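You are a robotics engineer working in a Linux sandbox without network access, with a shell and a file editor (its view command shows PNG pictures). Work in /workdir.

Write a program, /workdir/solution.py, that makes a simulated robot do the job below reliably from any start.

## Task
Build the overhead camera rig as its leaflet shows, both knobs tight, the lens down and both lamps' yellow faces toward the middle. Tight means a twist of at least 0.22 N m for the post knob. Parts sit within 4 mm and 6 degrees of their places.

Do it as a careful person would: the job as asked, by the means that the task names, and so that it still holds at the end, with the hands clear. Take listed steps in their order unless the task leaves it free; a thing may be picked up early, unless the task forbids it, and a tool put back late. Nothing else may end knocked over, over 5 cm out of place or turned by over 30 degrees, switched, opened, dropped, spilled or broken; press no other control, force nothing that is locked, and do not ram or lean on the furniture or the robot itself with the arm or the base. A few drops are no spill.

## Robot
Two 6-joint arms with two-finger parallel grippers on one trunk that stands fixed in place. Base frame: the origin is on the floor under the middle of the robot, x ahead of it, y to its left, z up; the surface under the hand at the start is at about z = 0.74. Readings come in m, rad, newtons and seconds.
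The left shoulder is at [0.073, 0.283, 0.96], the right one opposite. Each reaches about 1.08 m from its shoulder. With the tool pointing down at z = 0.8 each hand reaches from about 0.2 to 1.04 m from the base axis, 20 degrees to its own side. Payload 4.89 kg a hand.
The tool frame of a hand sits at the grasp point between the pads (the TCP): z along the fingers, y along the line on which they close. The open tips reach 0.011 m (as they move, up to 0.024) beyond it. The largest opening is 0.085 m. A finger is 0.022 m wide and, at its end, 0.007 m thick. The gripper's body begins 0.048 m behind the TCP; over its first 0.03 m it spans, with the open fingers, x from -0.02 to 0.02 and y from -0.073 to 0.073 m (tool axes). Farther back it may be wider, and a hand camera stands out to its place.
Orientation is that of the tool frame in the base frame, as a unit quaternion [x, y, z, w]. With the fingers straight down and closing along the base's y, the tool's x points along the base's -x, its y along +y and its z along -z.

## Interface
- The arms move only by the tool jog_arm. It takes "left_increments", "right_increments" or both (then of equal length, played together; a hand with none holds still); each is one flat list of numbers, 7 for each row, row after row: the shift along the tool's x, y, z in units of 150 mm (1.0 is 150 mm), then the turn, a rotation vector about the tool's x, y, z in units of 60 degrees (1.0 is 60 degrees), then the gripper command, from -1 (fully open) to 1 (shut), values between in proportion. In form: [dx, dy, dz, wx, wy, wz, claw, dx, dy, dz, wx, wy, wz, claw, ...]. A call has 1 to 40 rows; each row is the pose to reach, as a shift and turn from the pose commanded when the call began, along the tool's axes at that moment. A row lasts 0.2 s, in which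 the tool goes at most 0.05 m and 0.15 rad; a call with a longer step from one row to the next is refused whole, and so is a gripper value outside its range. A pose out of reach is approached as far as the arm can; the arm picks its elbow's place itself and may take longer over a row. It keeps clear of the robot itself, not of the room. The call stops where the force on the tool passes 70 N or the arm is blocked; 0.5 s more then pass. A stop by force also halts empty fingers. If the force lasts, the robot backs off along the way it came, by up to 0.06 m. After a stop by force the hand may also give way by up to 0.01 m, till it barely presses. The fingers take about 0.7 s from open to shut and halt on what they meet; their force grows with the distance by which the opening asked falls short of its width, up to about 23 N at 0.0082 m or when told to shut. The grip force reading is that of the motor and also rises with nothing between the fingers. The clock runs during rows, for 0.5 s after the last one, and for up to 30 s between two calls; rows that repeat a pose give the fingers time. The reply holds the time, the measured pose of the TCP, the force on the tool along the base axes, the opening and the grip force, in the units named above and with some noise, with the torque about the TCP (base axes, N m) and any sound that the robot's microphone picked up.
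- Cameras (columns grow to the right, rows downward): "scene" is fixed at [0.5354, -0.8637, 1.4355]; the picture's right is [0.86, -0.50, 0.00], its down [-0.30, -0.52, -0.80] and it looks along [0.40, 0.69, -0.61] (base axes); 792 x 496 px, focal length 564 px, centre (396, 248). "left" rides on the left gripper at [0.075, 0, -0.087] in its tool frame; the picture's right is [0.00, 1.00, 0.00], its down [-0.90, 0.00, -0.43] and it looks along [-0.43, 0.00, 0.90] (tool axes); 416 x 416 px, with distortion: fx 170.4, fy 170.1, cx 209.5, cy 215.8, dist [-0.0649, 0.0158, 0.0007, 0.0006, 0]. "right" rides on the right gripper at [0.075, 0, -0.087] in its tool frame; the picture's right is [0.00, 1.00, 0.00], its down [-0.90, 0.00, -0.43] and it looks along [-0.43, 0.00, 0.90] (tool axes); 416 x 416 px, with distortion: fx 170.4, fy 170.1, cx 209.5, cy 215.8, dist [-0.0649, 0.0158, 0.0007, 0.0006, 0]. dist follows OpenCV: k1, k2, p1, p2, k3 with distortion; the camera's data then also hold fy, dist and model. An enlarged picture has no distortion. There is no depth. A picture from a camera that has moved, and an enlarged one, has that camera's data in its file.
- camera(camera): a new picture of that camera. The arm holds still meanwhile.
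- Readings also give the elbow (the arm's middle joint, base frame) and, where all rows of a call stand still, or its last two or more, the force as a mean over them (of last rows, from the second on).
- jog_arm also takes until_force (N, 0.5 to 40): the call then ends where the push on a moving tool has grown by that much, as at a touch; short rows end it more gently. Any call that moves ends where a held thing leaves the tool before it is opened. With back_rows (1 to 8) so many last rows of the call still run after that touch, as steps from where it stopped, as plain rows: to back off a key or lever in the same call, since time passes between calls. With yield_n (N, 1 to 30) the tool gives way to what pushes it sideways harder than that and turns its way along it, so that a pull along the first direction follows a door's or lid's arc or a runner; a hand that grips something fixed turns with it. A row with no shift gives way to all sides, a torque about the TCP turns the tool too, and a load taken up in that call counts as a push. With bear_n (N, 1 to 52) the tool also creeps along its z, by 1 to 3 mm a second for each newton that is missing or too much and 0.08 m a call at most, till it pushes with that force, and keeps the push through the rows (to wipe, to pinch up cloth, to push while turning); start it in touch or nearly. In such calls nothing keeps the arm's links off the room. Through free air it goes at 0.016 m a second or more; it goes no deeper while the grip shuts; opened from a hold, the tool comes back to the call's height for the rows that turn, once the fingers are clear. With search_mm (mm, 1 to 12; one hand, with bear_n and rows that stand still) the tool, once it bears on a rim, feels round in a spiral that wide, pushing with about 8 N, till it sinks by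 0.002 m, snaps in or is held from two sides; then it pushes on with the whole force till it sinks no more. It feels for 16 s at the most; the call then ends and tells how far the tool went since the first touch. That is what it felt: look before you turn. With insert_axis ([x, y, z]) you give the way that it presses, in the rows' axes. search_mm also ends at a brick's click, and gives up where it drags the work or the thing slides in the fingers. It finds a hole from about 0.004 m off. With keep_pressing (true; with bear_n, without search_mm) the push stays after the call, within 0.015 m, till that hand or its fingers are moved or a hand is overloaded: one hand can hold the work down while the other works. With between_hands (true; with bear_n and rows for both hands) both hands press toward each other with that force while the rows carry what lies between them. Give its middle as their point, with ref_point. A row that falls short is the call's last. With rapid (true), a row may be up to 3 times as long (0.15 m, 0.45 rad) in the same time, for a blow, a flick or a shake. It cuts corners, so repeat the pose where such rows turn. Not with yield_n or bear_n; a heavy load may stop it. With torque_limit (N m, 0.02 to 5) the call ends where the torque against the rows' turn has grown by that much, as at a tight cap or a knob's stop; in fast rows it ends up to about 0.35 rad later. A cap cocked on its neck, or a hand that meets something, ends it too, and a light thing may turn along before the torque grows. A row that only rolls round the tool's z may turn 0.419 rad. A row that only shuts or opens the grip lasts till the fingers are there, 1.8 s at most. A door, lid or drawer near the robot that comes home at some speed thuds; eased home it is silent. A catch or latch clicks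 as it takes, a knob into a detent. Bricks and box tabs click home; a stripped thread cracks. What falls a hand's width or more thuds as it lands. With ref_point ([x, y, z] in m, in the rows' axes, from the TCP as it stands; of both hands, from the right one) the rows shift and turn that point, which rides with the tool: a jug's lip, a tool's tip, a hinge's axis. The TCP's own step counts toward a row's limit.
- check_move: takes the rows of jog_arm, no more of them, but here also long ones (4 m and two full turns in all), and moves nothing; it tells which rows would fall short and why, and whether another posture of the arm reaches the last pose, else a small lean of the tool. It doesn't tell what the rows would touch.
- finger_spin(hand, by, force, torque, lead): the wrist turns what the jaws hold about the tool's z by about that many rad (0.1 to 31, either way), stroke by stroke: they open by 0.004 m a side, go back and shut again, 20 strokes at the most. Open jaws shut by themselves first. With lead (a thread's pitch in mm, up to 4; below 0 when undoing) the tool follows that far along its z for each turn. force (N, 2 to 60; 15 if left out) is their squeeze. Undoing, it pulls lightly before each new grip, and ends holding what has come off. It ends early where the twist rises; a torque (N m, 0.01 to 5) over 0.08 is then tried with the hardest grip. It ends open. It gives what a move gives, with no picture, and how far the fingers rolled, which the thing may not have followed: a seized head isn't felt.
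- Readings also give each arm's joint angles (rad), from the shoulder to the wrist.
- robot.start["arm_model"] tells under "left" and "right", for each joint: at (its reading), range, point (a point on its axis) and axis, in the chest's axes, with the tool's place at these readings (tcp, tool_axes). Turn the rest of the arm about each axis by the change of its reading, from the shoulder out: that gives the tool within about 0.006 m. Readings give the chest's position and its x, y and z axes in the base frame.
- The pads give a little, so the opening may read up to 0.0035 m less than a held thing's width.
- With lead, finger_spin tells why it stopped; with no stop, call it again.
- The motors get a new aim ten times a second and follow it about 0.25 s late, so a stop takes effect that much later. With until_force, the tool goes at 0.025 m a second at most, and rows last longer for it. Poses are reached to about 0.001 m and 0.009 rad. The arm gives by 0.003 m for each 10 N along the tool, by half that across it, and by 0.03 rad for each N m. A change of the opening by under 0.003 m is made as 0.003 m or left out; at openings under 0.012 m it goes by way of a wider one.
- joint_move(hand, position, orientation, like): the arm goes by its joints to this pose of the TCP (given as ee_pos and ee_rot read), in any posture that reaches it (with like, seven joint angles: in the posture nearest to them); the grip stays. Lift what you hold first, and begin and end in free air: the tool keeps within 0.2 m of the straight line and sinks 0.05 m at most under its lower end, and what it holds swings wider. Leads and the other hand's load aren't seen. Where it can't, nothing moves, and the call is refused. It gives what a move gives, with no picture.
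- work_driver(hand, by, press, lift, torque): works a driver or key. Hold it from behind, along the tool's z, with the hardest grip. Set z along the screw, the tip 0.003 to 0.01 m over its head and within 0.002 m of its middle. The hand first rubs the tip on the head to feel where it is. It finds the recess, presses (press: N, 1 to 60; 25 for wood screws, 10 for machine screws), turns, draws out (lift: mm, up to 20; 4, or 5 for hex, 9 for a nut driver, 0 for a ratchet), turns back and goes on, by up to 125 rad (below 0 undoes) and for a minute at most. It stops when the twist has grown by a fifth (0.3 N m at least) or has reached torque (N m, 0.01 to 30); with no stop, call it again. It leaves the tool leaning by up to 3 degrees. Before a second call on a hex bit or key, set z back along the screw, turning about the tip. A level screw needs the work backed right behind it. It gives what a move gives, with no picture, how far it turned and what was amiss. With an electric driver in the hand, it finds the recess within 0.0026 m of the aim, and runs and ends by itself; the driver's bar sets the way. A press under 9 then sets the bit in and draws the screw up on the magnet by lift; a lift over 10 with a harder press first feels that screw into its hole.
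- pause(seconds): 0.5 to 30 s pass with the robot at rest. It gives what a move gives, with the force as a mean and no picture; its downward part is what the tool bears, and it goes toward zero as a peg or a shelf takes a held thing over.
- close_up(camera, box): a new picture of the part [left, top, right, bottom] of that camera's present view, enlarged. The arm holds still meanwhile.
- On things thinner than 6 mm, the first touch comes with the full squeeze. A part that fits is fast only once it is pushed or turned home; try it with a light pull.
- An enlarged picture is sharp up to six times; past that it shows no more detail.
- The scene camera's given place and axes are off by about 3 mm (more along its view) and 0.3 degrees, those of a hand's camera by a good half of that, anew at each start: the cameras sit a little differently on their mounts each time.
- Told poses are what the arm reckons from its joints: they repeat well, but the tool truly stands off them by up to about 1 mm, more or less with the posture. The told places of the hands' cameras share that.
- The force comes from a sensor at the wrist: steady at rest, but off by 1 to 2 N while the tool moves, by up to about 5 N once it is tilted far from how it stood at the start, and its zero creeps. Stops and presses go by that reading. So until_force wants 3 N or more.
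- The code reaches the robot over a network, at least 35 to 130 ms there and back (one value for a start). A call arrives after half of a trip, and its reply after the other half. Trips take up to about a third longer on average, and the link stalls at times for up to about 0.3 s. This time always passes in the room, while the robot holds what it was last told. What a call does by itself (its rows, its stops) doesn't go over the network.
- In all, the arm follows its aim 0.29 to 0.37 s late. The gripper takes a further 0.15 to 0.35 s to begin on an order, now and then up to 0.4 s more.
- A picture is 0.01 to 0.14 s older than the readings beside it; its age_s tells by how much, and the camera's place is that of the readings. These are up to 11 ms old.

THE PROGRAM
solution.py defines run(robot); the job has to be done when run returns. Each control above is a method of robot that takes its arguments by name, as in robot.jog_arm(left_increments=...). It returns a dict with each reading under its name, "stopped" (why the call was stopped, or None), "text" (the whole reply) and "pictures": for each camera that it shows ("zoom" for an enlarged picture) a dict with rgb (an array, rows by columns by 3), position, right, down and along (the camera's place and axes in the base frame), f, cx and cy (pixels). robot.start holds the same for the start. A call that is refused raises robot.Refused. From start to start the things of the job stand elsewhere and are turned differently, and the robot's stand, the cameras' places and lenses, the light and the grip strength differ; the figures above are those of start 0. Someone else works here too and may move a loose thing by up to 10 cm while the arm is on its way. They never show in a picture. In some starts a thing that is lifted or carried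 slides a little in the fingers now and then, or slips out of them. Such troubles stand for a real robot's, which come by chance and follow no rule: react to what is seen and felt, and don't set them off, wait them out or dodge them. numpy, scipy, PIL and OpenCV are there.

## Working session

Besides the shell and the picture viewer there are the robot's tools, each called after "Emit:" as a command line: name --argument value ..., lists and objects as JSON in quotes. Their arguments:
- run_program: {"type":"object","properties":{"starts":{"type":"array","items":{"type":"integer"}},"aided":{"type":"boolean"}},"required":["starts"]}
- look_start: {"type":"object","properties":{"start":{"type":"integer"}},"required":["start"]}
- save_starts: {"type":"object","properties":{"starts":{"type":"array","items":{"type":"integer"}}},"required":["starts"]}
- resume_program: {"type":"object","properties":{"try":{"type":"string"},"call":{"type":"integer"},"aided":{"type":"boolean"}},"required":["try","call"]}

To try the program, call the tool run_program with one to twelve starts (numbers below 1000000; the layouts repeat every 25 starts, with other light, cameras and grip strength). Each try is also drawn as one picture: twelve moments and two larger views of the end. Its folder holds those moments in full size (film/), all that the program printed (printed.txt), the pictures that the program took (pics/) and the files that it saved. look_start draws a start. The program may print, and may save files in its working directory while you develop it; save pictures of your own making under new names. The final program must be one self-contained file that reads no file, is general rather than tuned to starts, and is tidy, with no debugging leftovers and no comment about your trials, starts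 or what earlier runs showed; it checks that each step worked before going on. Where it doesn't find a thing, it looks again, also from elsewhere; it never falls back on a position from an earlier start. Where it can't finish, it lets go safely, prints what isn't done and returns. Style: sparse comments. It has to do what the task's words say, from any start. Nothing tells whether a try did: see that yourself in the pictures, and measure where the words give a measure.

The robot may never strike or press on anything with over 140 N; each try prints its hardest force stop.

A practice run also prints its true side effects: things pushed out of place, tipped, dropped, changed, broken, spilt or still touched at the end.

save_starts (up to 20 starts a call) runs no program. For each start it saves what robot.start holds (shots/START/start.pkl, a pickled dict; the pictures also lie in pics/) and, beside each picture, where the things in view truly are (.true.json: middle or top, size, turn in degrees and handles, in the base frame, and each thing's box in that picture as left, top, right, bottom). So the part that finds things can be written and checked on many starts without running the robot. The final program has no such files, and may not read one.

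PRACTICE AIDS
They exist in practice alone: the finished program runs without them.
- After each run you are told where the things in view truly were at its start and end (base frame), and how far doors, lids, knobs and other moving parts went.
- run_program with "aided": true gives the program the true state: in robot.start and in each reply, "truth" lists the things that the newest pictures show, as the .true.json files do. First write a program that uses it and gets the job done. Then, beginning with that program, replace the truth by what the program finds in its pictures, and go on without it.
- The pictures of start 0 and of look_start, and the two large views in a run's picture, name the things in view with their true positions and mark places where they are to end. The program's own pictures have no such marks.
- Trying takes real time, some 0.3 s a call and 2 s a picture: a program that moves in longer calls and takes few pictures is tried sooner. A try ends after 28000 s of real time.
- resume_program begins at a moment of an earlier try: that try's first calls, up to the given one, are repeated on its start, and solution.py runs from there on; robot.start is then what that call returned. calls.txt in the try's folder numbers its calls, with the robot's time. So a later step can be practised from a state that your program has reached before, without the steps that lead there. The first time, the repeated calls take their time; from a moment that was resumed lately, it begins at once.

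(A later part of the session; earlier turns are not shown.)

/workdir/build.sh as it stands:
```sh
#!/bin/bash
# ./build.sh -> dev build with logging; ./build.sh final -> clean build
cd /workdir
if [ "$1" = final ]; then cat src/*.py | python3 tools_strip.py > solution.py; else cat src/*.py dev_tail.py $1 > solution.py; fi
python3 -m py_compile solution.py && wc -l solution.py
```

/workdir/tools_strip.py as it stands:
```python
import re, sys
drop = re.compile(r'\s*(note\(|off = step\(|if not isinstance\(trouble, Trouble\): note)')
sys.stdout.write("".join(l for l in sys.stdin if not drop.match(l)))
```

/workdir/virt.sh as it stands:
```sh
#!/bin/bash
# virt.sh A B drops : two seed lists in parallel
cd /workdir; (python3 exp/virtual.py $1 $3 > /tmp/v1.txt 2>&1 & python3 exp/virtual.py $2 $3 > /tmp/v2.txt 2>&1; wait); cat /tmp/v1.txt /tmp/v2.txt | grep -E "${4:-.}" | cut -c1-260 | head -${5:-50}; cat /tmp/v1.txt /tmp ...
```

```bash
cd /workdir && cat src/70_hands.py
```

```text
# ---------------------------------------------------------------- looking closely, taking and putting

VIEW_OFFSETS = np.array(list(itertools.product((BACK, 0.075), (0, 0.03, 0.07), (0, -0.04, 0.04), (0.028, 0.014, 0))))
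SPIN, PITCH, TIGHT = 14.0, 1.25 * MM, 0.45
HOPS = np.vstack([np.zeros((1, 3)), circle(1.7, 0, n=6)[[0, 3, 1, 4, 2, 5]], circle(3.2, 0, n=10)]) * MM
SLIDES = np.vstack([np.zeros((1, 3)), *(circle(radius, 2, n=12) for radius in (8, 16, 28))]) * MM


class Lost(Trouble):
    """A part has to be looked for anew."""

    def __init__(self, part, why="is not where it was"):
        super().__init__(f"the {part.kind.name} {why}")
        self.part = part


def nearest_alike(kind, T, reference):
    copies = T @ kind.symmetries
    return copies[np.sum(copies[:, :3, :3] * reference[:3, :3], axis=(1, 2)).argmax()]


def apart(kind, A, B):
    """How far two poses of a part differ, in place and in angle."""
    A = nearest_alike(kind, A, B)
    angle = angle_between(A[:3, 2], B[:3, 2]) if kind.turns > 4 else norm(rotvec(A[:3, :3].T @ B[:3, :3]))
    return norm(apply(A, kind.middle) - apply(B, kind.middle)), angle


def sits_right(kind, T, home):
    shift = apply(T, kind.middle) - apply(home, kind.middle)
    return norm(shift[:2]) < 3 * MM and abs(shift[2]) < 4 * MM and apart(kind, T, home)[1] < 5 * DEG


def padded(points, margin):
    return np.vstack([points + margin * d for d in (X, Y, Z, -X, -Y, -Z)])


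def outline_of(part):
    corners = part.kind.shape.corners
    return apply(part.T, corners[::1 + len(corners) // 60])


class Hands:
    def __init__(self, robot):
        self.link = Link(robot)
        self.arms = {arm.side: arm for arm in (Arm(self.link, name) for name in HANDS)}
        self.layout = Layout()

    def space(self, arm):
        return Space(arm, self.layout.table, self.layout.besides(arm.load), self.arms[-arm.side])

    def go(self, arm, T):
        stopped = arm.play(Router(self.space(arm), arm.T, T).rows())
        if stopped and arm.load and "left the tool" in stopped:
            self.check_load(arm)
            stopped = arm.play(Router(self.space(arm), arm.T, T).rows())
        if stopped or norm(arm.T[:3, 3] - T[:3, 3]) > 0.01:
            raise Trouble(f"the {arm.name} arm did not arrive ({stopped})")

    def park(self, arm):
        T = pose(DOWN, (0.44, arm.side * 0.6, 1.06))
        if norm(arm.T[:3, 3] - T[:3, 3]) > 0.02:
            self.go(arm, T)

    def withdraw(self):
        for arm in self.arms.values():
            self.park(arm)

    def engage(self, side, opening):
        """The arm of that side, with the other one out of its way."""
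        self.park(self.arms[-side])
        self.arms[side].jaws(opening)
        return self.arms[side]

    def bodies_besides(self, *parts):
        holding = [(hand_shape(round(arm.width / MM)), arm.T) for arm in self.arms.values() if arm.load in parts]
        return [part.body for part in self.layout.parts if part not in parts] + holding

    def stereo(self, arm, tools, part, points, margin):
        """Two enlarged pictures of points on a part, from either side of a spot near one of the tool poses."""
        offsets = np.tile(VIEW_OFFSETS, (len(tools), 1))
        back, rise, along, aside = offsets.T[..., None]
        tools = np.repeat(tools, len(VIEW_OFFSETS), axis=0)
        tools = shifted(tools, Z * rise - tools[:, :3, 2] * back + tools[:, :3, 0] * along)
        pairs = np.stack([shifted(tools, side * tools[:, :3, 1] * aside) for side in SIDES], axis=1)
        costs = 5 * norm((tools @ arm.mount)[:, :3, 3] - points.mean(0)) - 30 * aside[:, 0] + 2 * np.abs(along[:, 0])
        costs[~self.space(arm).allows(pairs, 0.012).all(1)] = np.inf
        best, bodies = (np.inf, backed(np.stack([tools[0]] * 2), 0)), self.bodies_besides(part)
        for k in np.argsort(costs):
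            if costs[k] >= best[0]:
                break
            hidden = 1 - np.mean([arm.sees(T, points, bodies) for T in pairs[k]])
            best = min(best, (costs[k] + 1.5 * hidden + 9 * (hidden > 0.97), pairs[k]), key=lambda option: option[0])
        views = []
        for T in sorted(best[1], key=lambda T: norm(T[:3, 3] - arm.T[:3, 3])):
            self.go(arm, T)
            views.append(arm.look(padded(points, margin), margin=2))
        return views

    def measure_loose(self, arm, part, tool):
        """Measures a loose part anew from close by; tells whether it lay about as thought."""
        views = self.stereo(arm, [tool], part, outline_of(part), 12 * MM)
        level = abs(outline_of(part)[:, 2].min() - TABLE) < 5 * MM and not part.askew
        views = views if level else past_plate(views, self.layout.parts)
        found = fit_resting(part.kind, part.T, views, self.bodies_besides(part), 8 * MM, True, 3 * MM, 1e-4 if level else 0.1)
        seen = max(found, key=lambda other: other.score * (1 if apart(part.kind, other.T, part.T)[1] < 1 else 0.8))
        T = nearest_alike(part.kind, seen.T, part.T)
        note("  loose", part.kind.name, [round(other.score, 2) for other in found], step(flat(*part.middle), T, part.T))
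        if seen.score < 0.2:
            raise Lost(part)
        shift, turn = apart(part.kind, T, part.T)
        self.layout.move(part, T)
        return shift < 7 * MM and turn < 8 * DEG

    def measure_fixed(self, arm, part, tools, site, radius, doubt=False):
        """The pose of a part of the rig as this arm sees it round the site."""
        shape = part.kind.shape
        points = apply(part.T, shape.corners)
        points = points[norm(points - site) < radius]
        views = self.stereo(arm, tools, part, points[::1 + len(points) // 40], 8 * MM)
        tilt = MM / norm(shape.bounds[1] - part.kind.middle)
        frame = pose(None, site)
        turn = np.pi / 5 if part.kind.name == "knob" else 0.0
        fit = fit_edges(shape, part.T, views, frame, [4.5 * MM] * 3 + [0, 0, turn],
                        [3 * MM] * 3 + [tilt, tilt, 2 * tilt + turn], self.bodies_besides(part))
        note("  fixed", part.kind.name, round(fit.score, 2), fit.count, step(frame, fit.T, part.T), fit.sigma[:3] * 1000)
        if doubt:
            fit.T = right_way_round(part.kind, fit.T, views, self.bodies_besides(part))
        return fit

    def check_load(self, arm):
        """Makes sure that the load is still held, and follows it if it has slid; tells whether it has."""
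        part = arm.load
        kind, shape, (rock, spin) = part.kind, part.kind.shape, part.kind.play
        part.T = arm.T @ arm.held
        if not arm.holds:
            raise Trouble(f"the {kind.name} has left the fingers")
        view = arm.look(padded(outline_of(part), 6 * MM), margin=2)
        tool, rig = view.tool, [other.body for other in self.layout.rig]
        T, closing = tool @ arm.gripped, tool[:3, 1]
        across = unit(np.cross(closing, Z))
        frame = pose(np.stack([across, closing, np.cross(across, closing)], axis=1), apply(tool, Z * (tip(arm.width) - 8 * MM)))
        firm = refine_edges(shape, tool @ arm.held, [view], frame, [0.07 * MM] * 3 + [rock / 8, 0.001, spin / 8], rig, T)
        spans, loose = [6 * MM, 0, 6 * MM, 0, 6 * DEG, spin * (spin > 0.1)], [4 * MM, 0.5 * MM, 4 * MM, rock, 0.1, spin]
        sunk = fit_edges(shape, T, [view], frame, [0, *spans[1:]], [0.3 * MM, 0.3 * MM, MM, rock, 0.012, spin], rig)
        fit = fit_edges(shape, T, [view], frame, spans, loose, rig)
        if fit.score < 0.42:
            view = arm.look(padded(outline_of(Part(kind, T)), 0.035), margin=2)
            wide = fit_edges(shape, shifted(T, -Z * 0.01), [view], frame, [0.028, 0, 0.028, 0, 0.6, 0],
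                             [0.03, 0.5 * MM, 0.03, rock, 0.5, spin])
            view = arm.look(padded(outline_of(Part(kind, wide.T)), 6 * MM), margin=2)
            wide = refine_edges(shape, wide.T, [view], frame, loose)
            note("  wide", round(wide.score, 2), wide.count, arm.pinches(shape, wide.T), step(frame, wide.T, T))
            if arm.pinches(shape, wide.T) and wide.count > 0.4 * fit.count and wide.score > fit.score + 0.04:
                fit = wide
        best = max((firm, 1.0), (sunk, 0.84), (fit, 0.75), key=lambda option: option[0].score * option[1])[0]
        slid = best is not firm
        note("  load", "" if not slid else "SUNK" if best is sunk else "SLID", [round(f.score, 2) for f in (firm, sunk, fit)], step(frame, best.T, T), arm.width)
        if max(fit.score, firm.score) < min(0.35, 0.65 * arm.clearest):
            raise Trouble(f"the {kind.name} does not show in the fingers")
        part.T, arm.held, arm.clearest = best.T, inverse(tool) @ best.T, max(arm.clearest, best.score)
        if slid:
            arm.gripped = arm.held
        return slid

    def close_in(self, arm, part, goal):
        self.go(arm, backed(goal))
        view = arm.look(padded(outline_of(part), 8 * MM))
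        last = refine_edges(part.kind.shape, part.T, [view], pose(None, goal[:3, 3]), [MM] * 3 + [0.005] * 3, self.bodies_besides(part))
        note("  last", round(last.score, 2), last.count)
        if last.count > 30 and last.score < 0.2:
            raise Lost(part)
        start = backed(goal, 0.028)
        stopped = arm.glide(start, step=0.005, until_force=8)
        if not stopped:
            arm.settle(start)
            stopped = arm.glide(shifted(arm.T, goal[:3, 3] - arm.T[:3, 3]), step=0.004, until_force=6)
        if stopped:
            arm.glide(backed(goal))
            raise Trouble("the fingers met something")

    def seize(self, arm, part, grip, width):
        self.close_in(arm, part, part.T @ grip)
        arm.grip(max(0.0, width - part.kind.squash * MM))
        note("  grip", arm.name, arm.width, width, untwist(inverse(part.T @ grip) @ arm.T) * 1000)
        if not -0.2 * width - 3 * MM < arm.width - width < 3 * MM:
            raise Trouble(f"the fingers did not get the {part.kind.name}")
        arm.load, arm.grip_width, arm.clearest = part, arm.width, 0.42
        arm.held = arm.gripped = twist(untwist(inverse(arm.T) @ part.T @ grip) * [1, 0, 1, 0, 1, 0]) @ inverse(grip)

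    def take(self, arm, part, carry):
        """Lifts a part; tells if instead it lay so differently that a new plan is needed."""
        grip = inverse(part.T) @ carry.take
        if not self.measure_loose(arm, part, carry.take):
            return False
        self.seize(arm, part, grip, carry.width)
        self.lift(arm)
        self.check_load(arm)
        return True

    def lift(self, arm):
        """Lifts the load, after drawing it out from under any loose part that overhangs it."""
        stops = [share * SLIDES for share in (0, 0.5, 1)] + [SLIDES + Z * share * LIFT for share in (0.3, 0.6, 1)]
        q, spare = solve_joints(arm.side, shifted(np.tile(arm.T, (len(stops), len(SLIDES), 1, 1)), stops))
        gaps = gap_to_parts(*arm_balls(arm.side, q, arm.balls), [part for part in self.layout.loose if part is not arm.load])
        slide = SLIDES[np.argmax(np.minimum(gaps.min(0), 3 * MM) - 0.08 * norm(SLIDES) + np.minimum(spare.min(0) + 6 * MM, 0))]
        if slide.any():
            note("  DRAWN OUT", slide * 1000, gaps[:, 0] * 1000)
            arm.glide(shifted(arm.T, slide), step=0.003, until_force=8)
        arm.glide(shifted(arm.T, Z * LIFT), step=0.008)

    def hand_over(self, giver, tool, carry):
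        """Passes the load to the other hand, with the giver's tool at that pose."""
        part, taker = giver.load, self.arms[carry.side]
        grip = inverse(tool @ giver.gripped) @ carry.take
        self.go(giver, tool)
        self.check_load(giver)
        taker.jaws(carry.take_opening)
        fit = self.measure_fixed(taker, part, [carry.take], part.middle, 0.07)
        if fit.score < 0.2:
            raise Trouble(f"the other hand does not see the {part.kind.name}")
        part.T = nearest_alike(part.kind, fit.T, part.T)
        self.seize(taker, part, grip, carry.width)
        self.let_go(giver, giver.width + SLACKS[1], 2 * BACK)
        self.park(giver)
        self.check_load(taker)

    def way_to_put(self, arm, T, rise, support=None):
        """The cost, the part's pose and the opening for putting the load at a pose with the hold it has."""
        kind, parts = arm.load.kind, self.layout.besides(arm.load)
        copies = T @ kind.symmetries
        supports = [part for part in parts if support and part.kind is support]
        costs, openings = tool_access(arm.side, copies @ inverse(arm.held), np.full(len(copies), arm.width), rise,
                                      self.layout.table, parts, supports, lenience=1.4 * MM)
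        return costs.min(), copies[costs.argmin()], openings[costs.argmin()]

    def bring(self, arm, T, height, support=None):
        """Carries the load to that height over a pose, high at first in case it has slid."""
        for _ in range(5):
            cost, T, opening = self.way_to_put(arm, T, height, support)
            if not np.isfinite(cost):
                break
            tools = np.array([shifted(T, Z * (height + extra)) @ inverse(arm.held) for extra in (0.035, 0.02, 0.008, 0)])
            allowed = self.space(arm).allows(tools, 0.0)
            self.go(arm, tools[allowed.argmax() if allowed.any() else -1])
            if self.check_load(arm):
                continue
            stopped = arm.glide(tools[-1], step=0.005, until_force=6)
            if not self.check_load(arm) and not stopped:
                return T, opening
        raise Trouble(f"the {arm.load.kind.name} cannot be put as it is held")

    def lower(self, arm, by, force):
        return arm.glide(shifted(arm.T, -Z * by), step=0.0013, hold=0, until_force=force)

    def let_go(self, arm, opening, back=BACK):
        arm.jaws(opening)
        arm.load = None
        arm.glide(backed(arm.T, back), step=0.01)

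    def set_down(self, arm, place):
        part = arm.load
        over, opening = self.bring(arm, shifted(place, Z * SAG), 5 * MM)
        self.lower(arm, 16 * MM, 4)
        note("  set down", (arm.T @ arm.held)[2, 3] - place[2, 3], arm.force)
        tool = arm.T
        self.let_go(arm, opening)
        part.T, part.askew = shifted(over, -Z * SAG), False
        self.measure_loose(arm, part, tool)

    def set_aside(self, arm):
        """Lays the load on a free place, whichever way the hold allows."""
        part = arm.load
        arm.glide(shifted(arm.T, Z * (part.kind.depth * MM + HOVER)), step=0.004, until_force=12)
        self.check_load(arm)
        for rest in part.kind.rests:
            for _, place in itertools.islice(self.layout.free_places(part, part.T, self.layout.besides(part), rest), 40):
                if self.way_to_put(arm, shifted(place, Z * SAG), LIFT)[0] < 1.5:
                    return self.set_down(arm, place)
        raise Trouble(f"there is no place for the {part.kind.name}")

    def drop_off(self, arm):
        """Lowers a load of unknown pose over a free place till it touches, and lets go."""
        part = arm.load
        for _, place in itertools.islice(self.layout.free_places(part, part.T, self.layout.besides(part), part.kind.rests[0]), 40):
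            T = pose(arm.T[:3, :3], apply(place, part.kind.middle) * [1, 1, 0] + Z * (TABLE + 0.15))
            if self.space(arm).allows(np.array([T, shifted(T, -Z * 0.06)]), 0.01).all():
                self.go(arm, T)
                break
        for _ in range(4):
            if arm.glide(shifted(arm.T, -Z * 0.06), step=0.002, hold=0, until_force=5):
                break
        self.layout.forget(part)
        self.let_go(arm, min(OPEN, arm.width + SLACKS[0]))

    def push_round(self, part):
        """Turns a part that no grip reaches, push by push, till one does; tells whether it has pushed."""
        for pushes in range(10):
            nudge, before = self.layout.nudge(part), part.T
            if not np.isfinite(nudge.cost):
                break
            note("NUDGE", part.kind.name, round(nudge.cost, 2), nudge.side, nudge.start[:3, 3] * 1000, nudge.start[:3, 2], round(yaw_of(nudge.swing) / DEG))
            arm = self.engage(nudge.side, 0.0)
            if self.measure_loose(arm, part, nudge.start):
                start, touch, end = part.T @ inverse(before) @ np.array([nudge.start, nudge.touch, nudge.swing @ nudge.touch])
                self.go(arm, backed(start))
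                stopped = arm.play([*line(arm.T, start, 0.005), *line(start, touch, 0.003), *line(touch, end, 0.003), end], until_force=6)
                note("  pushed", stopped, arm.force)
                self.layout.move(part, part.T if stopped else end @ inverse(touch) @ part.T)
                arm.glide(backed(arm.T @ inverse(touch) @ start, 0.02), step=0.005)
                self.measure_loose(arm, part, arm.T)
        return pushes > 0

    def hook(self, arm, touch, choice):
        """Hangs a corner of the tilted hood over the lamp's top and swings the rest of it down from there."""
        corners = rectangle(25, 13, 0) * MM
        corner = corners[np.argsort(norm(apply(touch, corners) - shoulder(arm.side)))[choice % 4]]
        out = np.sign(corner)

        def tool(tilt, aside, height):
            swing = pose(rot(np.cross(Z, out * [6.5, 12, 0]) * DEG * tilt), corner + (out * aside + Z * height) * MM)
            return touch @ swing @ pose(None, -corner) @ inverse(arm.held)
        stops = [shifted(arm.T, Z * 5 * MM), tool(1, 3.3, 5), tool(1, 3.3, -3.3), tool(1, -3, -3.3), tool(0, -3, -4), tool(0, 0, -8)]
        arm.glide(stops[0], step=0.005)
        if arm.play([T for A, B in zip(stops, stops[1:]) for T in [*line(A, B, 0.003), B, B]], until_force=10):
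            arm.glide(shifted(arm.T, Z * 0.012), step=0.005)
            arm.glide(stops[0], step=0.005)

    def insert(self, arm, home):
        """Lowers the load into its seat; where it meets the rim, it feels for the hole and tries round about."""
        kind = arm.load.kind
        depth, seated = kind.depth * MM, kind.proud * MM + 2.2 * MM

        def height():
            return (arm.T @ arm.held)[2, 3] - home[2, 3]

        ahead = arm.T[:3, 0] - arm.T[:3, 2] * np.sign(arm.T[2, 0])
        for tried, hop in enumerate(apply(flat(0, 0, 0, np.arctan2(ahead[1], ahead[0])), HOPS)):
            entry = shifted(home, hop + Z * (depth + 5 * MM)) @ inverse(arm.held)
            arm.glide(entry, step=0.005)
            arm.settle(entry, arm.held[:3, 3])
            off = step(home, arm.T @ arm.held, home)
            stopped = self.lower(arm, depth + 11 * MM, 4 if kind.gentle else 7)
            note("  probe", hop[:2] * 1000, off, "->", round(height() * 1000, 1), bool(stopped))
            if kind.name == "hood" and abs(height() - depth) < 4 * MM:
                self.hook(arm, shifted(home, hop / 2 + Z * (height() + 0.5 * MM)), tried)
                note("  hook", round(height() * 1000, 1))
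            begun = seated < height() < depth - 4 * MM
            if kind.feel and (begun or (seated < height() < depth + 3 * MM and not hop.any())):
                arm.play([arm.T] * 2, bear_n=20, search_mm=4, insert_axis=(-arm.T[2, :3]).tolist())
                note("  search", step(home, arm.T @ arm.held, home))
                stopped = None
            elif begun:
                stopped = self.lower(arm, height() + 9 * MM, 7 if kind.gentle else 20)
                note("  push", round(height() * 1000, 1), bool(stopped))
            if not stopped or not arm.holds:
                self.check_load(arm)
            if height() < -4 * MM:
                raise Trouble(f"the {kind.name} did not meet its seat")
            if height() < seated:
                return
            arm.glide(shifted(arm.T, Z * (depth + 5 * MM - height())), step=0.005)
            self.check_load(arm)
        raise Trouble(f"the {kind.name} does not go into its seat")

    def tighten(self, arm, home, proud):
        """Spins the knob down its stud, with the hand set right over it again after each few turns."""
        top = arm.T[2, 3] - home[2, 3] - proud
        arm.load = None
        for spins in range(1, 8):
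            reply = self.link.call("finger_spin", hand=arm.name, by=SPIN, force=15, torque=TIGHT, lead=PITCH / MM)
            arm.claw = 1 - 2 * arm.width / OPEN
            note("  spin", (arm.T[:3, 3] - home[:3, 3]) * 1000, reply["fingers rolled"], reply["stopped"])
            if reply["stopped"]:
                return "torque" in reply["stopped"]
            left = max(0.0, proud - spins * SPIN / (2 * np.pi) * PITCH)
            arm.glide(flat(*(home[:3, 3] + Z * (top + left)), yaw_of(arm.T @ pose(DOWN))) @ pose(DOWN), step=0.004)
        return False
```

```bash
cd /workdir && ls versions && ps aux | grep -E "virtual|python" | grep -v grep | cut -c1-160 | head; cat /tmp/v1.txt /tmp/v2.txt | cut -c1-200 | head -40
```

```text
src_021
src_026
src_028
src_030
src_031
src_032
src_033
src_035
src_036
12 ok 71s B:bar N:camx3 F:cam F:kno
13 ok 53s B:bar F:pos
14 ok 55s B:bar B:hoo F:kno F:lam
15 ok 44s S:kno
16 ok 67s B:bar F:kno F:pos
17 ok 63s B:bar F:cra F:kno
18 ok 65s B:bar F:kno F:pos
19 ok 65s B:barx2 C:lam B:bar F:kno F:pos
20 ok 54s F:cra F:kno F:pos
0 ok 60s B:barx2 C:cra B:bar F:knox2
1 ok 51s F:knox2 F:pos
2 ok 57s B:bar F:kno S:pos
3 ok 47s F:knox2
4 ok 56s B:bar F:cra F:kno F:pos
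5 ok 54s S:kno
6 ok 56s F:kno
7 ok 55s F:cra F:kno F:pos
8 ok 47s F:kno
9 ok 61s B:bar F:knox2
```

```bash
cd /workdir && timeout 500 ./virt.sh 21,22,23, 24,10,11, 0; ./build.sh final
```

```text
21 ok 53s B:bar F:kno
22 ok 44s S:kno
23 ok 52s B:bar F:kno S:pos
24 ok 50s F:knox2
10 ok 60s B:barx2 C:lam B:bar F:cra F:kno
11 ok 68s B:bar F:kno
6 ok 0 failed
2646 solution.py
```

Emit:
run_program --starts '[110,111,112,113,114,115,116,117,118,119]'

```text
start 110: the program ran to its end; ended at 663 s after 348 calls; force stops 0; side effects: none; picture: runs/036_start110/film.png
truly, at the start (base frame, m): rig base middle [0.858, -0.068, 0.76], turned -91.0 degrees; prop dish middle [0.806, -0.315, 0.756], turned -171.0 degrees; cross bar middle [0.715, -0.043, 0.754], turned -90.0 degrees; square post middle [0.719, 0.36, 0.75], turned -100.0 degrees; camera cradle middle [1.032, -0.143, 0.75], turned -36.0 degrees; pocket camera middle [0.671, -0.341, 0.766], turned -49.0 degrees; diffuser hood middle [0.88, 0.299, 0.756], turned 86.0 degrees; microphone middle [1.014, -0.37, 0.773], turned -95.0 degrees; video lamp middle [0.922, 0.176, 0.781], turned -27.0 degrees; microphone windscreen middle [0.953, -0.496, 0.761], turned 130.0 degrees; diffuser hood middle [0.739, 0.187, 0.756], turned 160.0 degrees; square post middle [0.746, 0.28, 0.75], turned -83.0 degrees; video lamp middle [0.646, -0.104, 0.781], turned 82.0 degrees; post knob middle [0.924, -0.339, 0.75], turned 14.0 degrees; post knob middle [0.732, -0.463, 0.75], turned -113.0 degrees; chili relish pot middle [0.677, 0.51, 0.758], turned -90.0 degrees
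truly, at the end (base frame, m): rig base middle [0.858, -0.068, 0.76], turned -91.0 degrees; prop dish middle [0.806, -0.315, 0.756], turned -171.0 degrees; cross bar middle [0.715, -0.043, 0.754], turned -90.0 degrees; square post middle [0.719, 0.36, 0.75], turned -100.0 degrees; camera cradle middle [1.032, -0.143, 0.75], turned -36.0 degrees; pocket camera middle [0.671, -0.341, 0.766], turned -49.0 degrees; diffuser hood middle [0.88, 0.299, 0.756], turned 86.0 degrees; microphone middle [1.014, -0.37, 0.773], turned -95.0 degrees; video lamp middle [0.922, 0.176, 0.781], turned -27.0 degrees; microphone windscreen middle [0.953, -0.496, 0.761], turned 130.0 degrees; diffuser hood middle [0.739, 0.187, 0.756], turned 160.0 degrees; square post middle [0.746, 0.28, 0.75], turned -83.0 degrees; video lamp middle [0.646, -0.104, 0.781], turned 82.0 degrees; post knob middle [0.924, -0.339, 0.75], turned 14.0 degrees; post knob middle [0.732, -0.463, 0.75], turned -113.0 degrees; artichoke fritter middle [0.677, 0.61, 0.758], turned -114.0 degrees
Trouble: the base is not found
Trouble: the base is not found
Trouble: the base is not found
Trouble: the base is not found
Trouble: the base is not found
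Trouble: the base is not found
Not done: base, dish, lamp, lamp, hood, hood, post, post, bar, knob, knob, cradle, camera, microphone, windscreen

start 111: the program ran to its end; ended at 1792 s after 809 calls; force stops 0; side effects: none; picture: runs/036_start111/film.png
truly, at the start (base frame, m): rig base middle [1.008, -0.102, 0.76], turned 179.0 degrees; prop dish middle [0.965, -0.277, 0.756], turned -164.0 degrees; cross bar middle [0.708, -0.035, 0.754], turned -80.0 degrees; square post middle [0.806, 0.37, 0.75], turned -91.0 degrees; camera cradle middle [0.787, -0.305, 0.75], turned -90.0 degrees; pocket camera middle [0.689, -0.293, 0.766], turned 48.0 degrees; diffuser hood middle [0.907, 0.226, 0.756], turned 69.0 degrees; microphone middle [0.668, -0.393, 0.773], turned 64.0 degrees; video lamp middle [0.668, 0.255, 0.781], turned -161.0 degrees; microphone windscreen middle [0.891, -0.388, 0.761], turned 122.0 degrees; diffuser hood middle [0.884, 0.089, 0.756], turned -85.0 degrees; square post middle [0.858, 0.292, 0.75], turned -94.0 degrees; video lamp middle [0.937, 0.426, 0.781], turned -125.0 degrees; post knob middle [0.865, -0.235, 0.75], turned -48.0 degrees; post knob middle [1.067, -0.255, 0.75], turned 81.0 degrees; chili relish pot middle [0.677, 0.56, 0.758], turned -90.0 degrees
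truly, at the end (base frame, m): rig base middle [0.77, 0.038, 0.76], turned 97.0 degrees; prop dish middle [0.75, 0.036, 0.768], turned -127.0 degrees; cross bar middle [0.75, 0.035, 0.936], turned 97.0 degrees; square post middle [0.768, -0.113, 0.848], turned -86.0 degrees; camera cradle middle [0.75, 0.035, 0.942], turned -83.0 degrees; pocket camera middle [0.75, 0.035, 0.944], turned 97.0 degrees; diffuser hood middle [0.793, 0.146, 0.82], turned 7.0 degrees; microphone middle [0.738, 0.134, 0.965], turned 104.0 degrees; video lamp middle [0.817, -0.062, 0.793], turned -173.0 degrees; microphone windscreen middle [0.738, 0.135, 0.993], turned 158.0 degrees; diffuser hood middle [0.817, -0.061, 0.82], turned 7.0 degrees; square post middle [0.732, 0.185, 0.848], turned -85.0 degrees; video lamp middle [0.792, 0.146, 0.793], turned 7.0 degrees; post knob middle [0.768, -0.114, 0.942], turned -77.0 degrees; post knob middle [0.732, 0.185, 0.942], turned 66.0 degrees; chili relish pot middle [0.677, 0.56, 0.758], turned -90.0 degrees
Trouble: the microphone does not show in the fingers
The rig is built.

start 112: the program ran to its end; ended at 1586 s after 678 calls; force stops 0; side effects: none; picture: runs/036_start112/film.png
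truly, at the start (base frame, m): rig base middle [0.891, -0.183, 0.76], turned -98.0 degrees; prop dish middle [1.072, -0.476, 0.756], turned 5.0 degrees; cross bar middle [0.709, -0.182, 0.754], turned -89.0 degrees; square post middle [0.794, 0.235, 0.75], turned -96.0 degrees; camera cradle middle [0.799, -0.476, 0.75], turned -116.0 degrees; pocket camera middle [1.123, -0.351, 0.766], turned 86.0 degrees; diffuser hood middle [0.947, 0.074, 0.756], turned 0.0 degrees; microphone middle [0.669, -0.555, 0.773], turned 33.0 degrees; video lamp middle [0.728, 0.11, 0.781], turned -158.0 degrees; microphone windscreen middle [0.849, -0.602, 0.761], turned 10.0 degrees; diffuser hood middle [0.79, 0.329, 0.756], turned -69.0 degrees; square post middle [0.804, 0.182, 0.75], turned -88.0 degrees; video lamp middle [0.823, 0.12, 0.781], turned 128.0 degrees; post knob middle [0.662, -0.463, 0.75], turned -87.0 degrees; post knob middle [0.965, -0.551, 0.75], turned 1.0 degrees; chili relish pot middle [0.677, 0.41, 0.758], turned -90.0 degrees
truly, at the end (base frame, m): rig base middle [0.765, -0.16, 0.76], turned -96.0 degrees; prop dish middle [0.787, -0.162, 0.768], turned 43.0 degrees; cross bar middle [0.785, -0.162, 0.936], turned -96.0 degrees; square post middle [0.769, -0.312, 0.848], turned -98.0 degrees; camera cradle middle [0.785, -0.162, 0.942], turned -96.0 degrees; pocket camera middle [0.785, -0.161, 0.944], turned -96.0 degrees; diffuser hood middle [0.72, -0.261, 0.82], turned -6.0 degrees; microphone middle [0.773, -0.261, 0.965], turned 72.0 degrees; video lamp middle [0.72, -0.261, 0.793], turned 174.0 degrees; microphone windscreen middle [0.773, -0.261, 0.993], turned 33.0 degrees; diffuser hood middle [0.741, -0.053, 0.82], turned -6.0 degrees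; square post middle [0.801, -0.013, 0.848], turned -98.0 degrees; video lamp middle [0.741, -0.053, 0.793], turned -6.0 degrees; post knob middle [0.769, -0.312, 0.942], turned -57.0 degrees; post knob middle [0.801, -0.013, 0.942], turned 14.0 degrees; artichoke fritter middle [0.677, 0.58, 0.758], turned -73.0 degrees
The rig is built.

start 113: the program ran to its end; ended at 1735 s after 796 calls; force stops 0; side effects: none; picture: runs/036_start113/film.png
truly, at the start (base frame, m): rig base middle [0.846, -0.156, 0.76], turned -86.0 degrees; prop dish middle [1.003, -0.393, 0.756], turned -122.0 degrees; cross bar middle [0.714, -0.144, 0.754], turned -89.0 degrees; square post middle [0.871, 0.241, 0.75], turned -74.0 degrees; camera cradle middle [0.778, -0.489, 0.75], turned -168.0 degrees; pocket camera middle [0.704, -0.38, 0.766], turned -7.0 degrees; diffuser hood middle [0.97, 0.085, 0.756], turned 46.0 degrees; microphone middle [0.689, -0.596, 0.773], turned -21.0 degrees; video lamp middle [0.637, -0.094, 0.781], turned 17.0 degrees; microphone windscreen middle [0.94, -0.576, 0.761], turned 92.0 degrees; diffuser hood middle [0.756, 0.078, 0.756], turned -88.0 degrees; square post middle [0.713, 0.172, 0.75], turned -92.0 degrees; video lamp middle [0.659, 0.079, 0.781], turned -84.0 degrees; post knob middle [0.903, -0.517, 0.75], turned 6.0 degrees; post knob middle [0.828, -0.597, 0.75], turned -128.0 degrees; chili relish pot middle [0.677, 0.41, 0.758], turned -90.0 degrees
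truly, at the end (base frame, m): rig base middle [0.794, -0.151, 0.76], turned -84.0 degrees; prop dish middle [0.813, -0.148, 0.768], turned -114.0 degrees; cross bar middle [0.814, -0.15, 0.936], turned -84.0 degrees; square post middle [0.829, -0.298, 0.848], turned -86.0 degrees; camera cradle middle [0.814, -0.149, 0.942], turned -84.0 degrees; pocket camera middle [0.814, -0.149, 0.944], turned -84.0 degrees; diffuser hood middle [0.749, -0.05, 0.82], turned 5.0 degrees; microphone middle [0.825, -0.249, 0.965], turned 15.0 degrees; video lamp middle [0.748, -0.05, 0.793], turned 5.0 degrees; microphone windscreen middle [0.825, -0.248, 0.993], turned 112.0 degrees; diffuser hood middle [0.769, -0.258, 0.82], turned -175.0 degrees; square post middle [0.798, 0.0, 0.848], turned -86.0 degrees; video lamp middle [0.769, -0.258, 0.793], turned -174.0 degrees; post knob middle [0.829, -0.298, 0.942], turned -42.0 degrees; post knob middle [0.798, 0.0, 0.942], turned -48.0 degrees; artichoke fritter middle [0.677, 0.58, 0.758], turned -73.0 degrees
Trouble: the post has left the fingers
Trouble: the bar has left the fingers
The rig is built.

start 114: the program ran to its end; ended at 1806 s after 779 calls; force stops 0; side effects: none; picture: runs/036_start114/film.png
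truly, at the start (base frame, m): rig base middle [0.957, -0.114, 0.76], turned 177.0 degrees; prop dish middle [0.891, -0.3, 0.756], turned -110.0 degrees; cross bar middle [0.707, -0.025, 0.754], turned -90.0 degrees; square post middle [0.835, 0.386, 0.75], turned -75.0 degrees; camera cradle middle [0.782, -0.327, 0.75], turned -82.0 degrees; pocket camera middle [0.682, -0.268, 0.766], turned -89.0 degrees; diffuser hood middle [0.82, 0.172, 0.756], turned -101.0 degrees; microphone middle [0.616, -0.29, 0.773], turned 168.0 degrees; video lamp middle [0.934, 0.205, 0.781], turned 169.0 degrees; microphone windscreen middle [0.665, -0.455, 0.761], turned 28.0 degrees; diffuser hood middle [0.8, 0.044, 0.756], turned 169.0 degrees; square post middle [0.775, 0.296, 0.75], turned -100.0 degrees; video lamp middle [0.747, 0.223, 0.781], turned -94.0 degrees; post knob middle [0.885, -0.411, 0.75], turned -175.0 degrees; post knob middle [0.679, -0.364, 0.75], turned 103.0 degrees; chili relish pot middle [0.677, 0.56, 0.758], turned -90.0 degrees
truly, at the end (base frame, m): rig base middle [0.87, -0.051, 0.76], turned 97.0 degrees; prop dish middle [0.851, -0.053, 0.768], turned -88.0 degrees; cross bar middle [0.851, -0.055, 0.936], turned 97.0 degrees; square post middle [0.832, 0.095, 0.848], turned -85.0 degrees; camera cradle middle [0.851, -0.054, 0.942], turned -83.0 degrees; pocket camera middle [0.851, -0.054, 0.944], turned 97.0 degrees; diffuser hood middle [0.892, 0.057, 0.82], turned -173.0 degrees; microphone middle [0.837, 0.044, 0.965], turned -164.0 degrees; video lamp middle [0.917, -0.151, 0.793], turned -173.0 degrees; microphone windscreen middle [0.837, 0.044, 0.993], turned 65.0 degrees; diffuser hood middle [0.917, -0.151, 0.82], turned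 -173.0 degrees; square post middle [0.868, -0.203, 0.848], turned -85.0 degrees; video lamp middle [0.891, 0.058, 0.793], turned 7.0 degrees; post knob middle [0.832, 0.095, 0.942], turned -153.0 degrees; post knob middle [0.868, -0.203, 0.942], turned 136.0 degrees; chili relish pot middle [0.677, 0.56, 0.758], turned -90.0 degrees
The rig is built.

start 115: the program ran to its end; ended at 1650 s after 724 calls; force stops 0; side effects: none; picture: runs/036_start115/film.png
truly, at the start (base frame, m): rig base middle [0.839, -0.091, 0.76], turned -92.0 degrees; prop dish middle [1.015, -0.137, 0.756], turned -32.0 degrees; cross bar middle [0.704, 0.007, 0.754], turned -83.0 degrees; square post middle [0.769, 0.336, 0.75], turned -90.0 degrees; camera cradle middle [0.666, -0.254, 0.75], turned -72.0 degrees; pocket camera middle [0.964, -0.353, 0.766], turned -96.0 degrees; diffuser hood middle [0.862, 0.163, 0.756], turned -17.0 degrees; microphone middle [1.062, -0.394, 0.773], turned -112.0 degrees; video lamp middle [0.783, 0.154, 0.781], turned 77.0 degrees; microphone windscreen middle [0.651, -0.406, 0.761], turned -112.0 degrees; diffuser hood middle [0.643, 0.244, 0.756], turned 91.0 degrees; square post middle [0.812, 0.281, 0.75], turned -85.0 degrees; video lamp middle [0.894, 0.231, 0.781], turned -5.0 degrees; post knob middle [0.822, -0.406, 0.75], turned 90.0 degrees; post knob middle [0.818, -0.488, 0.75], turned 77.0 degrees; chili relish pot middle [0.677, 0.51, 0.758], turned -90.0 degrees
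truly, at the end (base frame, m): rig base middle [0.831, -0.073, 0.76], turned -84.0 degrees; prop dish middle [0.851, -0.071, 0.768], turned 33.0 degrees; cross bar middle [0.85, -0.072, 0.936], turned -84.0 degrees; square post middle [0.865, -0.221, 0.848], turned 3.0 degrees; camera cradle middle [0.851, -0.071, 0.942], turned 96.0 degrees; pocket camera middle [0.85, -0.071, 0.944], turned -84.0 degrees; diffuser hood middle [0.784, 0.027, 0.82], turned 5.0 degrees; microphone middle [0.861, -0.172, 0.965], turned -105.0 degrees; video lamp middle [0.806, -0.181, 0.793], turned -174.0 degrees; microphone windscreen middle [0.861, -0.171, 0.993], turned -92.0 degrees; diffuser hood middle [0.807, -0.181, 0.82], turned 6.0 degrees; square post middle [0.836, 0.078, 0.848], turned -86.0 degrees; video lamp middle [0.785, 0.028, 0.793], turned 5.0 degrees; post knob middle [0.836, 0.078, 0.942], turned 97.0 degrees; post knob middle [0.865, -0.221, 0.942], turned 25.0 degrees; artichoke fritter middle [0.677, 0.61, 0.758], turned -114.0 degrees
Trouble: the post has left the fingers
The rig is built.

start 116: the program ran to its end; ended at 1500 s after 654 calls; force stops 0; side effects: none; picture: runs/036_start116/film.png
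truly, at the start (base frame, m): rig base middle [0.871, -0.028, 0.76], turned -90.0 degrees; prop dish middle [0.939, -0.31, 0.756], turned -16.0 degrees; cross bar middle [0.741, -0.006, 0.754], turned -90.0 degrees; square post middle [0.926, 0.423, 0.75], turned -114.0 degrees; camera cradle middle [0.716, -0.427, 0.75], turned -113.0 degrees; pocket camera middle [0.787, -0.286, 0.766], turned 141.0 degrees; diffuser hood middle [0.753, 0.254, 0.756], turned 160.0 degrees; microphone middle [0.673, -0.152, 0.773], turned 149.0 degrees; video lamp middle [0.735, 0.431, 0.781], turned -58.0 degrees; microphone windscreen middle [0.944, -0.459, 0.761], turned 121.0 degrees; diffuser hood middle [0.843, 0.23, 0.756], turned -163.0 degrees; square post middle [0.798, 0.326, 0.75], turned -89.0 degrees; video lamp middle [0.951, 0.332, 0.781], turned -143.0 degrees; post knob middle [1.015, -0.166, 0.75], turned 41.0 degrees; post knob middle [0.872, -0.422, 0.75], turned 171.0 degrees; chili relish pot middle [0.727, 0.56, 0.758], turned -90.0 degrees
truly, at the end (base frame, m): rig base middle [0.822, -0.029, 0.76], turned -90.0 degrees; prop dish middle [0.842, -0.029, 0.768], turned 15.0 degrees; cross bar middle [0.841, -0.028, 0.936], turned -90.0 degrees; square post middle [0.842, -0.179, 0.848], turned -92.0 degrees; camera cradle middle [0.841, -0.028, 0.942], turned -90.0 degrees; pocket camera middle [0.841, -0.028, 0.944], turned -90.0 degrees; diffuser hood middle [0.787, -0.134, 0.82], turned 180.0 degrees; microphone middle [0.841, -0.129, 0.965], turned 135.0 degrees; video lamp middle [0.787, 0.076, 0.793], turned 0.0 degrees; microphone windscreen middle [0.841, -0.129, 0.993], turned 156.0 degrees; diffuser hood middle [0.787, 0.076, 0.82],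 turned 180.0 degrees; square post middle [0.842, 0.121, 0.848], turned -92.0 degrees; video lamp middle [0.786, -0.134, 0.793], turned 180.0 degrees; post knob middle [0.842, 0.121, 0.942], turned 95.0 degrees; post knob middle [0.842, -0.179, 0.942], turned 155.0 degrees; chili relish pot middle [0.727, 0.56, 0.758], turned -90.0 degrees
The rig is built.

start 117: the program ran to its end; ended at 1628 s after 727 calls; force stops 0; side effects: none; picture: runs/036_start117/film.png
truly, at the start (base frame, m): rig base middle [0.846, -0.026, 0.76], turned -88.0 degrees; prop dish middle [1.05, -0.308, 0.756], turned -19.0 degrees; cross bar middle [0.719, -0.062, 0.754], turned -90.0 degrees; square post middle [0.73, 0.384, 0.75], turned -101.0 degrees; camera cradle middle [1.006, -0.084, 0.75], turned 81.0 degrees; pocket camera middle [0.645, -0.321, 0.766], turned -111.0 degrees; diffuser hood middle [0.885, 0.37, 0.756], turned 46.0 degrees; microphone middle [0.909, -0.277, 0.773], turned 80.0 degrees; video lamp middle [0.723, 0.212, 0.781], turned -25.0 degrees; microphone windscreen middle [0.631, -0.053, 0.761], turned -118.0 degrees; diffuser hood middle [0.886, 0.221, 0.756], turned 19.0 degrees; square post middle [0.801, 0.3, 0.75], turned -83.0 degrees; video lamp middle [0.98, 0.202, 0.781], turned 109.0 degrees; post knob middle [0.824, -0.259, 0.75], turned -81.0 degrees; post knob middle [0.744, -0.371, 0.75], turned -74.0 degrees; chili relish pot middle [0.677, 0.56, 0.758], turned -90.0 degrees
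truly, at the end (base frame, m): rig base middle [0.822, -0.029, 0.76], turned -90.0 degrees; prop dish middle [0.842, -0.029, 0.768], turned 71.0 degrees; cross bar middle [0.842, -0.029, 0.936], turned -89.0 degrees; square post middle [0.842, -0.179, 0.848], turned -92.0 degrees; camera cradle middle [0.841, -0.03, 0.942], turned -89.0 degrees; pocket camera middle [0.842, -0.03, 0.944], turned -89.0 degrees; diffuser hood middle [0.786, 0.077, 0.82], turned 0.0 degrees; microphone middle [0.842, -0.13, 0.965], turned 95.0 degrees; video lamp middle [0.788, -0.134, 0.793], turned -180.0 degrees; microphone windscreen middle [0.843, -0.13, 0.993], turned -116.0 degrees; diffuser hood middle [0.787, -0.134, 0.82], turned 0.0 degrees; square post middle [0.841, 0.121, 0.848], turned -92.0 degrees; video lamp middle [0.786, 0.076, 0.793], turned 0.0 degrees; post knob middle [0.841, 0.121, 0.942], turned -47.0 degrees; post knob middle [0.842, -0.179, 0.942], turned -44.0 degrees; chili relish pot middle [0.677, 0.56, 0.758], turned -90.0 degrees
Trouble: the fingers did not get the cradle
The rig is built.

start 118: the program ran to its end; ended at 1951 s after 920 calls; force stops 0; side effects: none; picture: runs/036_start118/film.png
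truly, at the start (base frame, m): rig base middle [0.859, -0.167, 0.76], turned -97.0 degrees; prop dish middle [0.82, -0.442, 0.756], turned 173.0 degrees; cross bar middle [0.715, -0.193, 0.754], turned -92.0 degrees; square post middle [0.76, 0.27, 0.75], turned -75.0 degrees; camera cradle middle [0.733, -0.559, 0.75], turned -7.0 degrees; pocket camera middle [0.694, -0.44, 0.766], turned 64.0 degrees; diffuser hood middle [0.829, 0.053, 0.756], turned -23.0 degrees; microphone middle [0.685, -0.643, 0.773], turned -15.0 degrees; video lamp middle [0.875, 0.176, 0.781], turned 97.0 degrees; microphone windscreen middle [0.633, -0.23, 0.761], turned 133.0 degrees; diffuser hood middle [0.682, 0.06, 0.756], turned 82.0 degrees; square post middle [0.845, 0.107, 0.75], turned -90.0 degrees; video lamp middle [0.643, -0.16, 0.781], turned -47.0 degrees; post knob middle [0.916, -0.451, 0.75], turned -177.0 degrees; post knob middle [1.009, -0.275, 0.75], turned 156.0 degrees; chili relish pot middle [0.677, 0.41, 0.758], turned -90.0 degrees
truly, at the end (base frame, m): rig base middle [0.772, -0.16, 0.76], turned -96.0 degrees; prop dish middle [0.792, -0.162, 0.768], turned -163.0 degrees; cross bar middle [0.792, -0.161, 0.936], turned -96.0 degrees; square post middle [0.807, -0.013, 0.848], turned -8.0 degrees; camera cradle middle [0.791, -0.162, 0.942], turned 85.0 degrees; pocket camera middle [0.792, -0.162, 0.944], turned -95.0 degrees; diffuser hood middle [0.747, -0.051, 0.82], turned -6.0 degrees; microphone middle [0.782, -0.261, 0.965], turned 25.0 degrees; video lamp middle [0.747, -0.052, 0.793], turned -6.0 degrees; microphone windscreen middle [0.782, -0.26, 0.993], turned 140.0 degrees; diffuser hood middle [0.726, -0.259, 0.82], turned -6.0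 degrees; square post middle [0.776, -0.311, 0.848], turned -98.0 degrees; video lamp middle [0.726, -0.26, 0.793], turned 174.0 degrees; post knob middle [0.807, -0.013, 0.942], turned -125.0 degrees; post knob middle [0.776, -0.311, 0.942], turned -48.0 degrees; artichoke fritter middle [0.677, 0.58, 0.758], turned -73.0 degrees
Trouble: the knob has left the fingers
Trouble: the knob is not where it was
Trouble: the post has left the fingers
The rig is built.

start 119: the program ran to its end; ended at 1533 s after 678 calls; force stops 0; side effects: none; picture: runs/036_start119/film.png
truly, at the start (base frame, m): rig base middle [0.854, -0.075, 0.76], turned -87.0 degrees; prop dish middle [1.104, -0.243, 0.756], turned 66.0 degrees; cross bar middle [0.72, -0.083, 0.754], turned -87.0 degrees; square post middle [0.822, 0.34, 0.75], turned -99.0 degrees; camera cradle middle [0.787, -0.35, 0.75], turned -90.0 degrees; pocket camera middle [0.668, -0.344, 0.766], turned 15.0 degrees; diffuser hood middle [0.818, 0.412, 0.756], turned 167.0 degrees; microphone middle [0.8, -0.48, 0.773], turned -46.0 degrees; video lamp middle [0.641, 0.002, 0.781], turned 112.0 degrees; microphone windscreen middle [0.959, -0.422, 0.761], turned -42.0 degrees; diffuser hood middle [0.735, 0.141, 0.756], turned 95.0 degrees; square post middle [0.8, 0.238, 0.75], turned -76.0 degrees; video lamp middle [0.664, 0.19, 0.781], turned -128.0 degrees; post knob middle [0.737, -0.478, 0.75], turned -139.0 degrees; post knob middle [0.953, -0.299, 0.75], turned -150.0 degrees; chili relish pot middle [0.677, 0.51, 0.758], turned -90.0 degrees
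truly, at the end (base frame, m): rig base middle [0.823, -0.079, 0.76], turned -84.0 degrees; prop dish middle [0.843, -0.077, 0.768], turned 41.0 degrees; cross bar middle [0.843, -0.078, 0.936], turned -84.0 degrees; square post middle [0.858, -0.226, 0.848], turned -87.0 degrees; camera cradle middle [0.843, -0.077, 0.942], turned 96.0 degrees; pocket camera middle [0.843, -0.078, 0.944], turned -84.0 degrees; diffuser hood middle [0.777, 0.021, 0.82], turned -174.0 degrees; microphone middle [0.853, -0.177, 0.965], turned -24.0 degrees; video lamp middle [0.778, 0.022, 0.793], turned 6.0 degrees; microphone windscreen middle [0.854, -0.177, 0.993], turned -18.0 degrees; diffuser hood middle [0.799, -0.187, 0.82], turned 6.0 degrees; square post middle [0.828, 0.072, 0.848], turned -86.0 degrees; video lamp middle [0.8, -0.187, 0.793], turned -174.0 degrees; post knob middle [0.858, -0.226, 0.942], turned 179.0 degrees; post knob middle [0.828, 0.072, 0.942], turned -119.0 degrees; artichoke fritter middle [0.677, 0.61, 0.758], turned -114.0 degrees
The rig is built.
```

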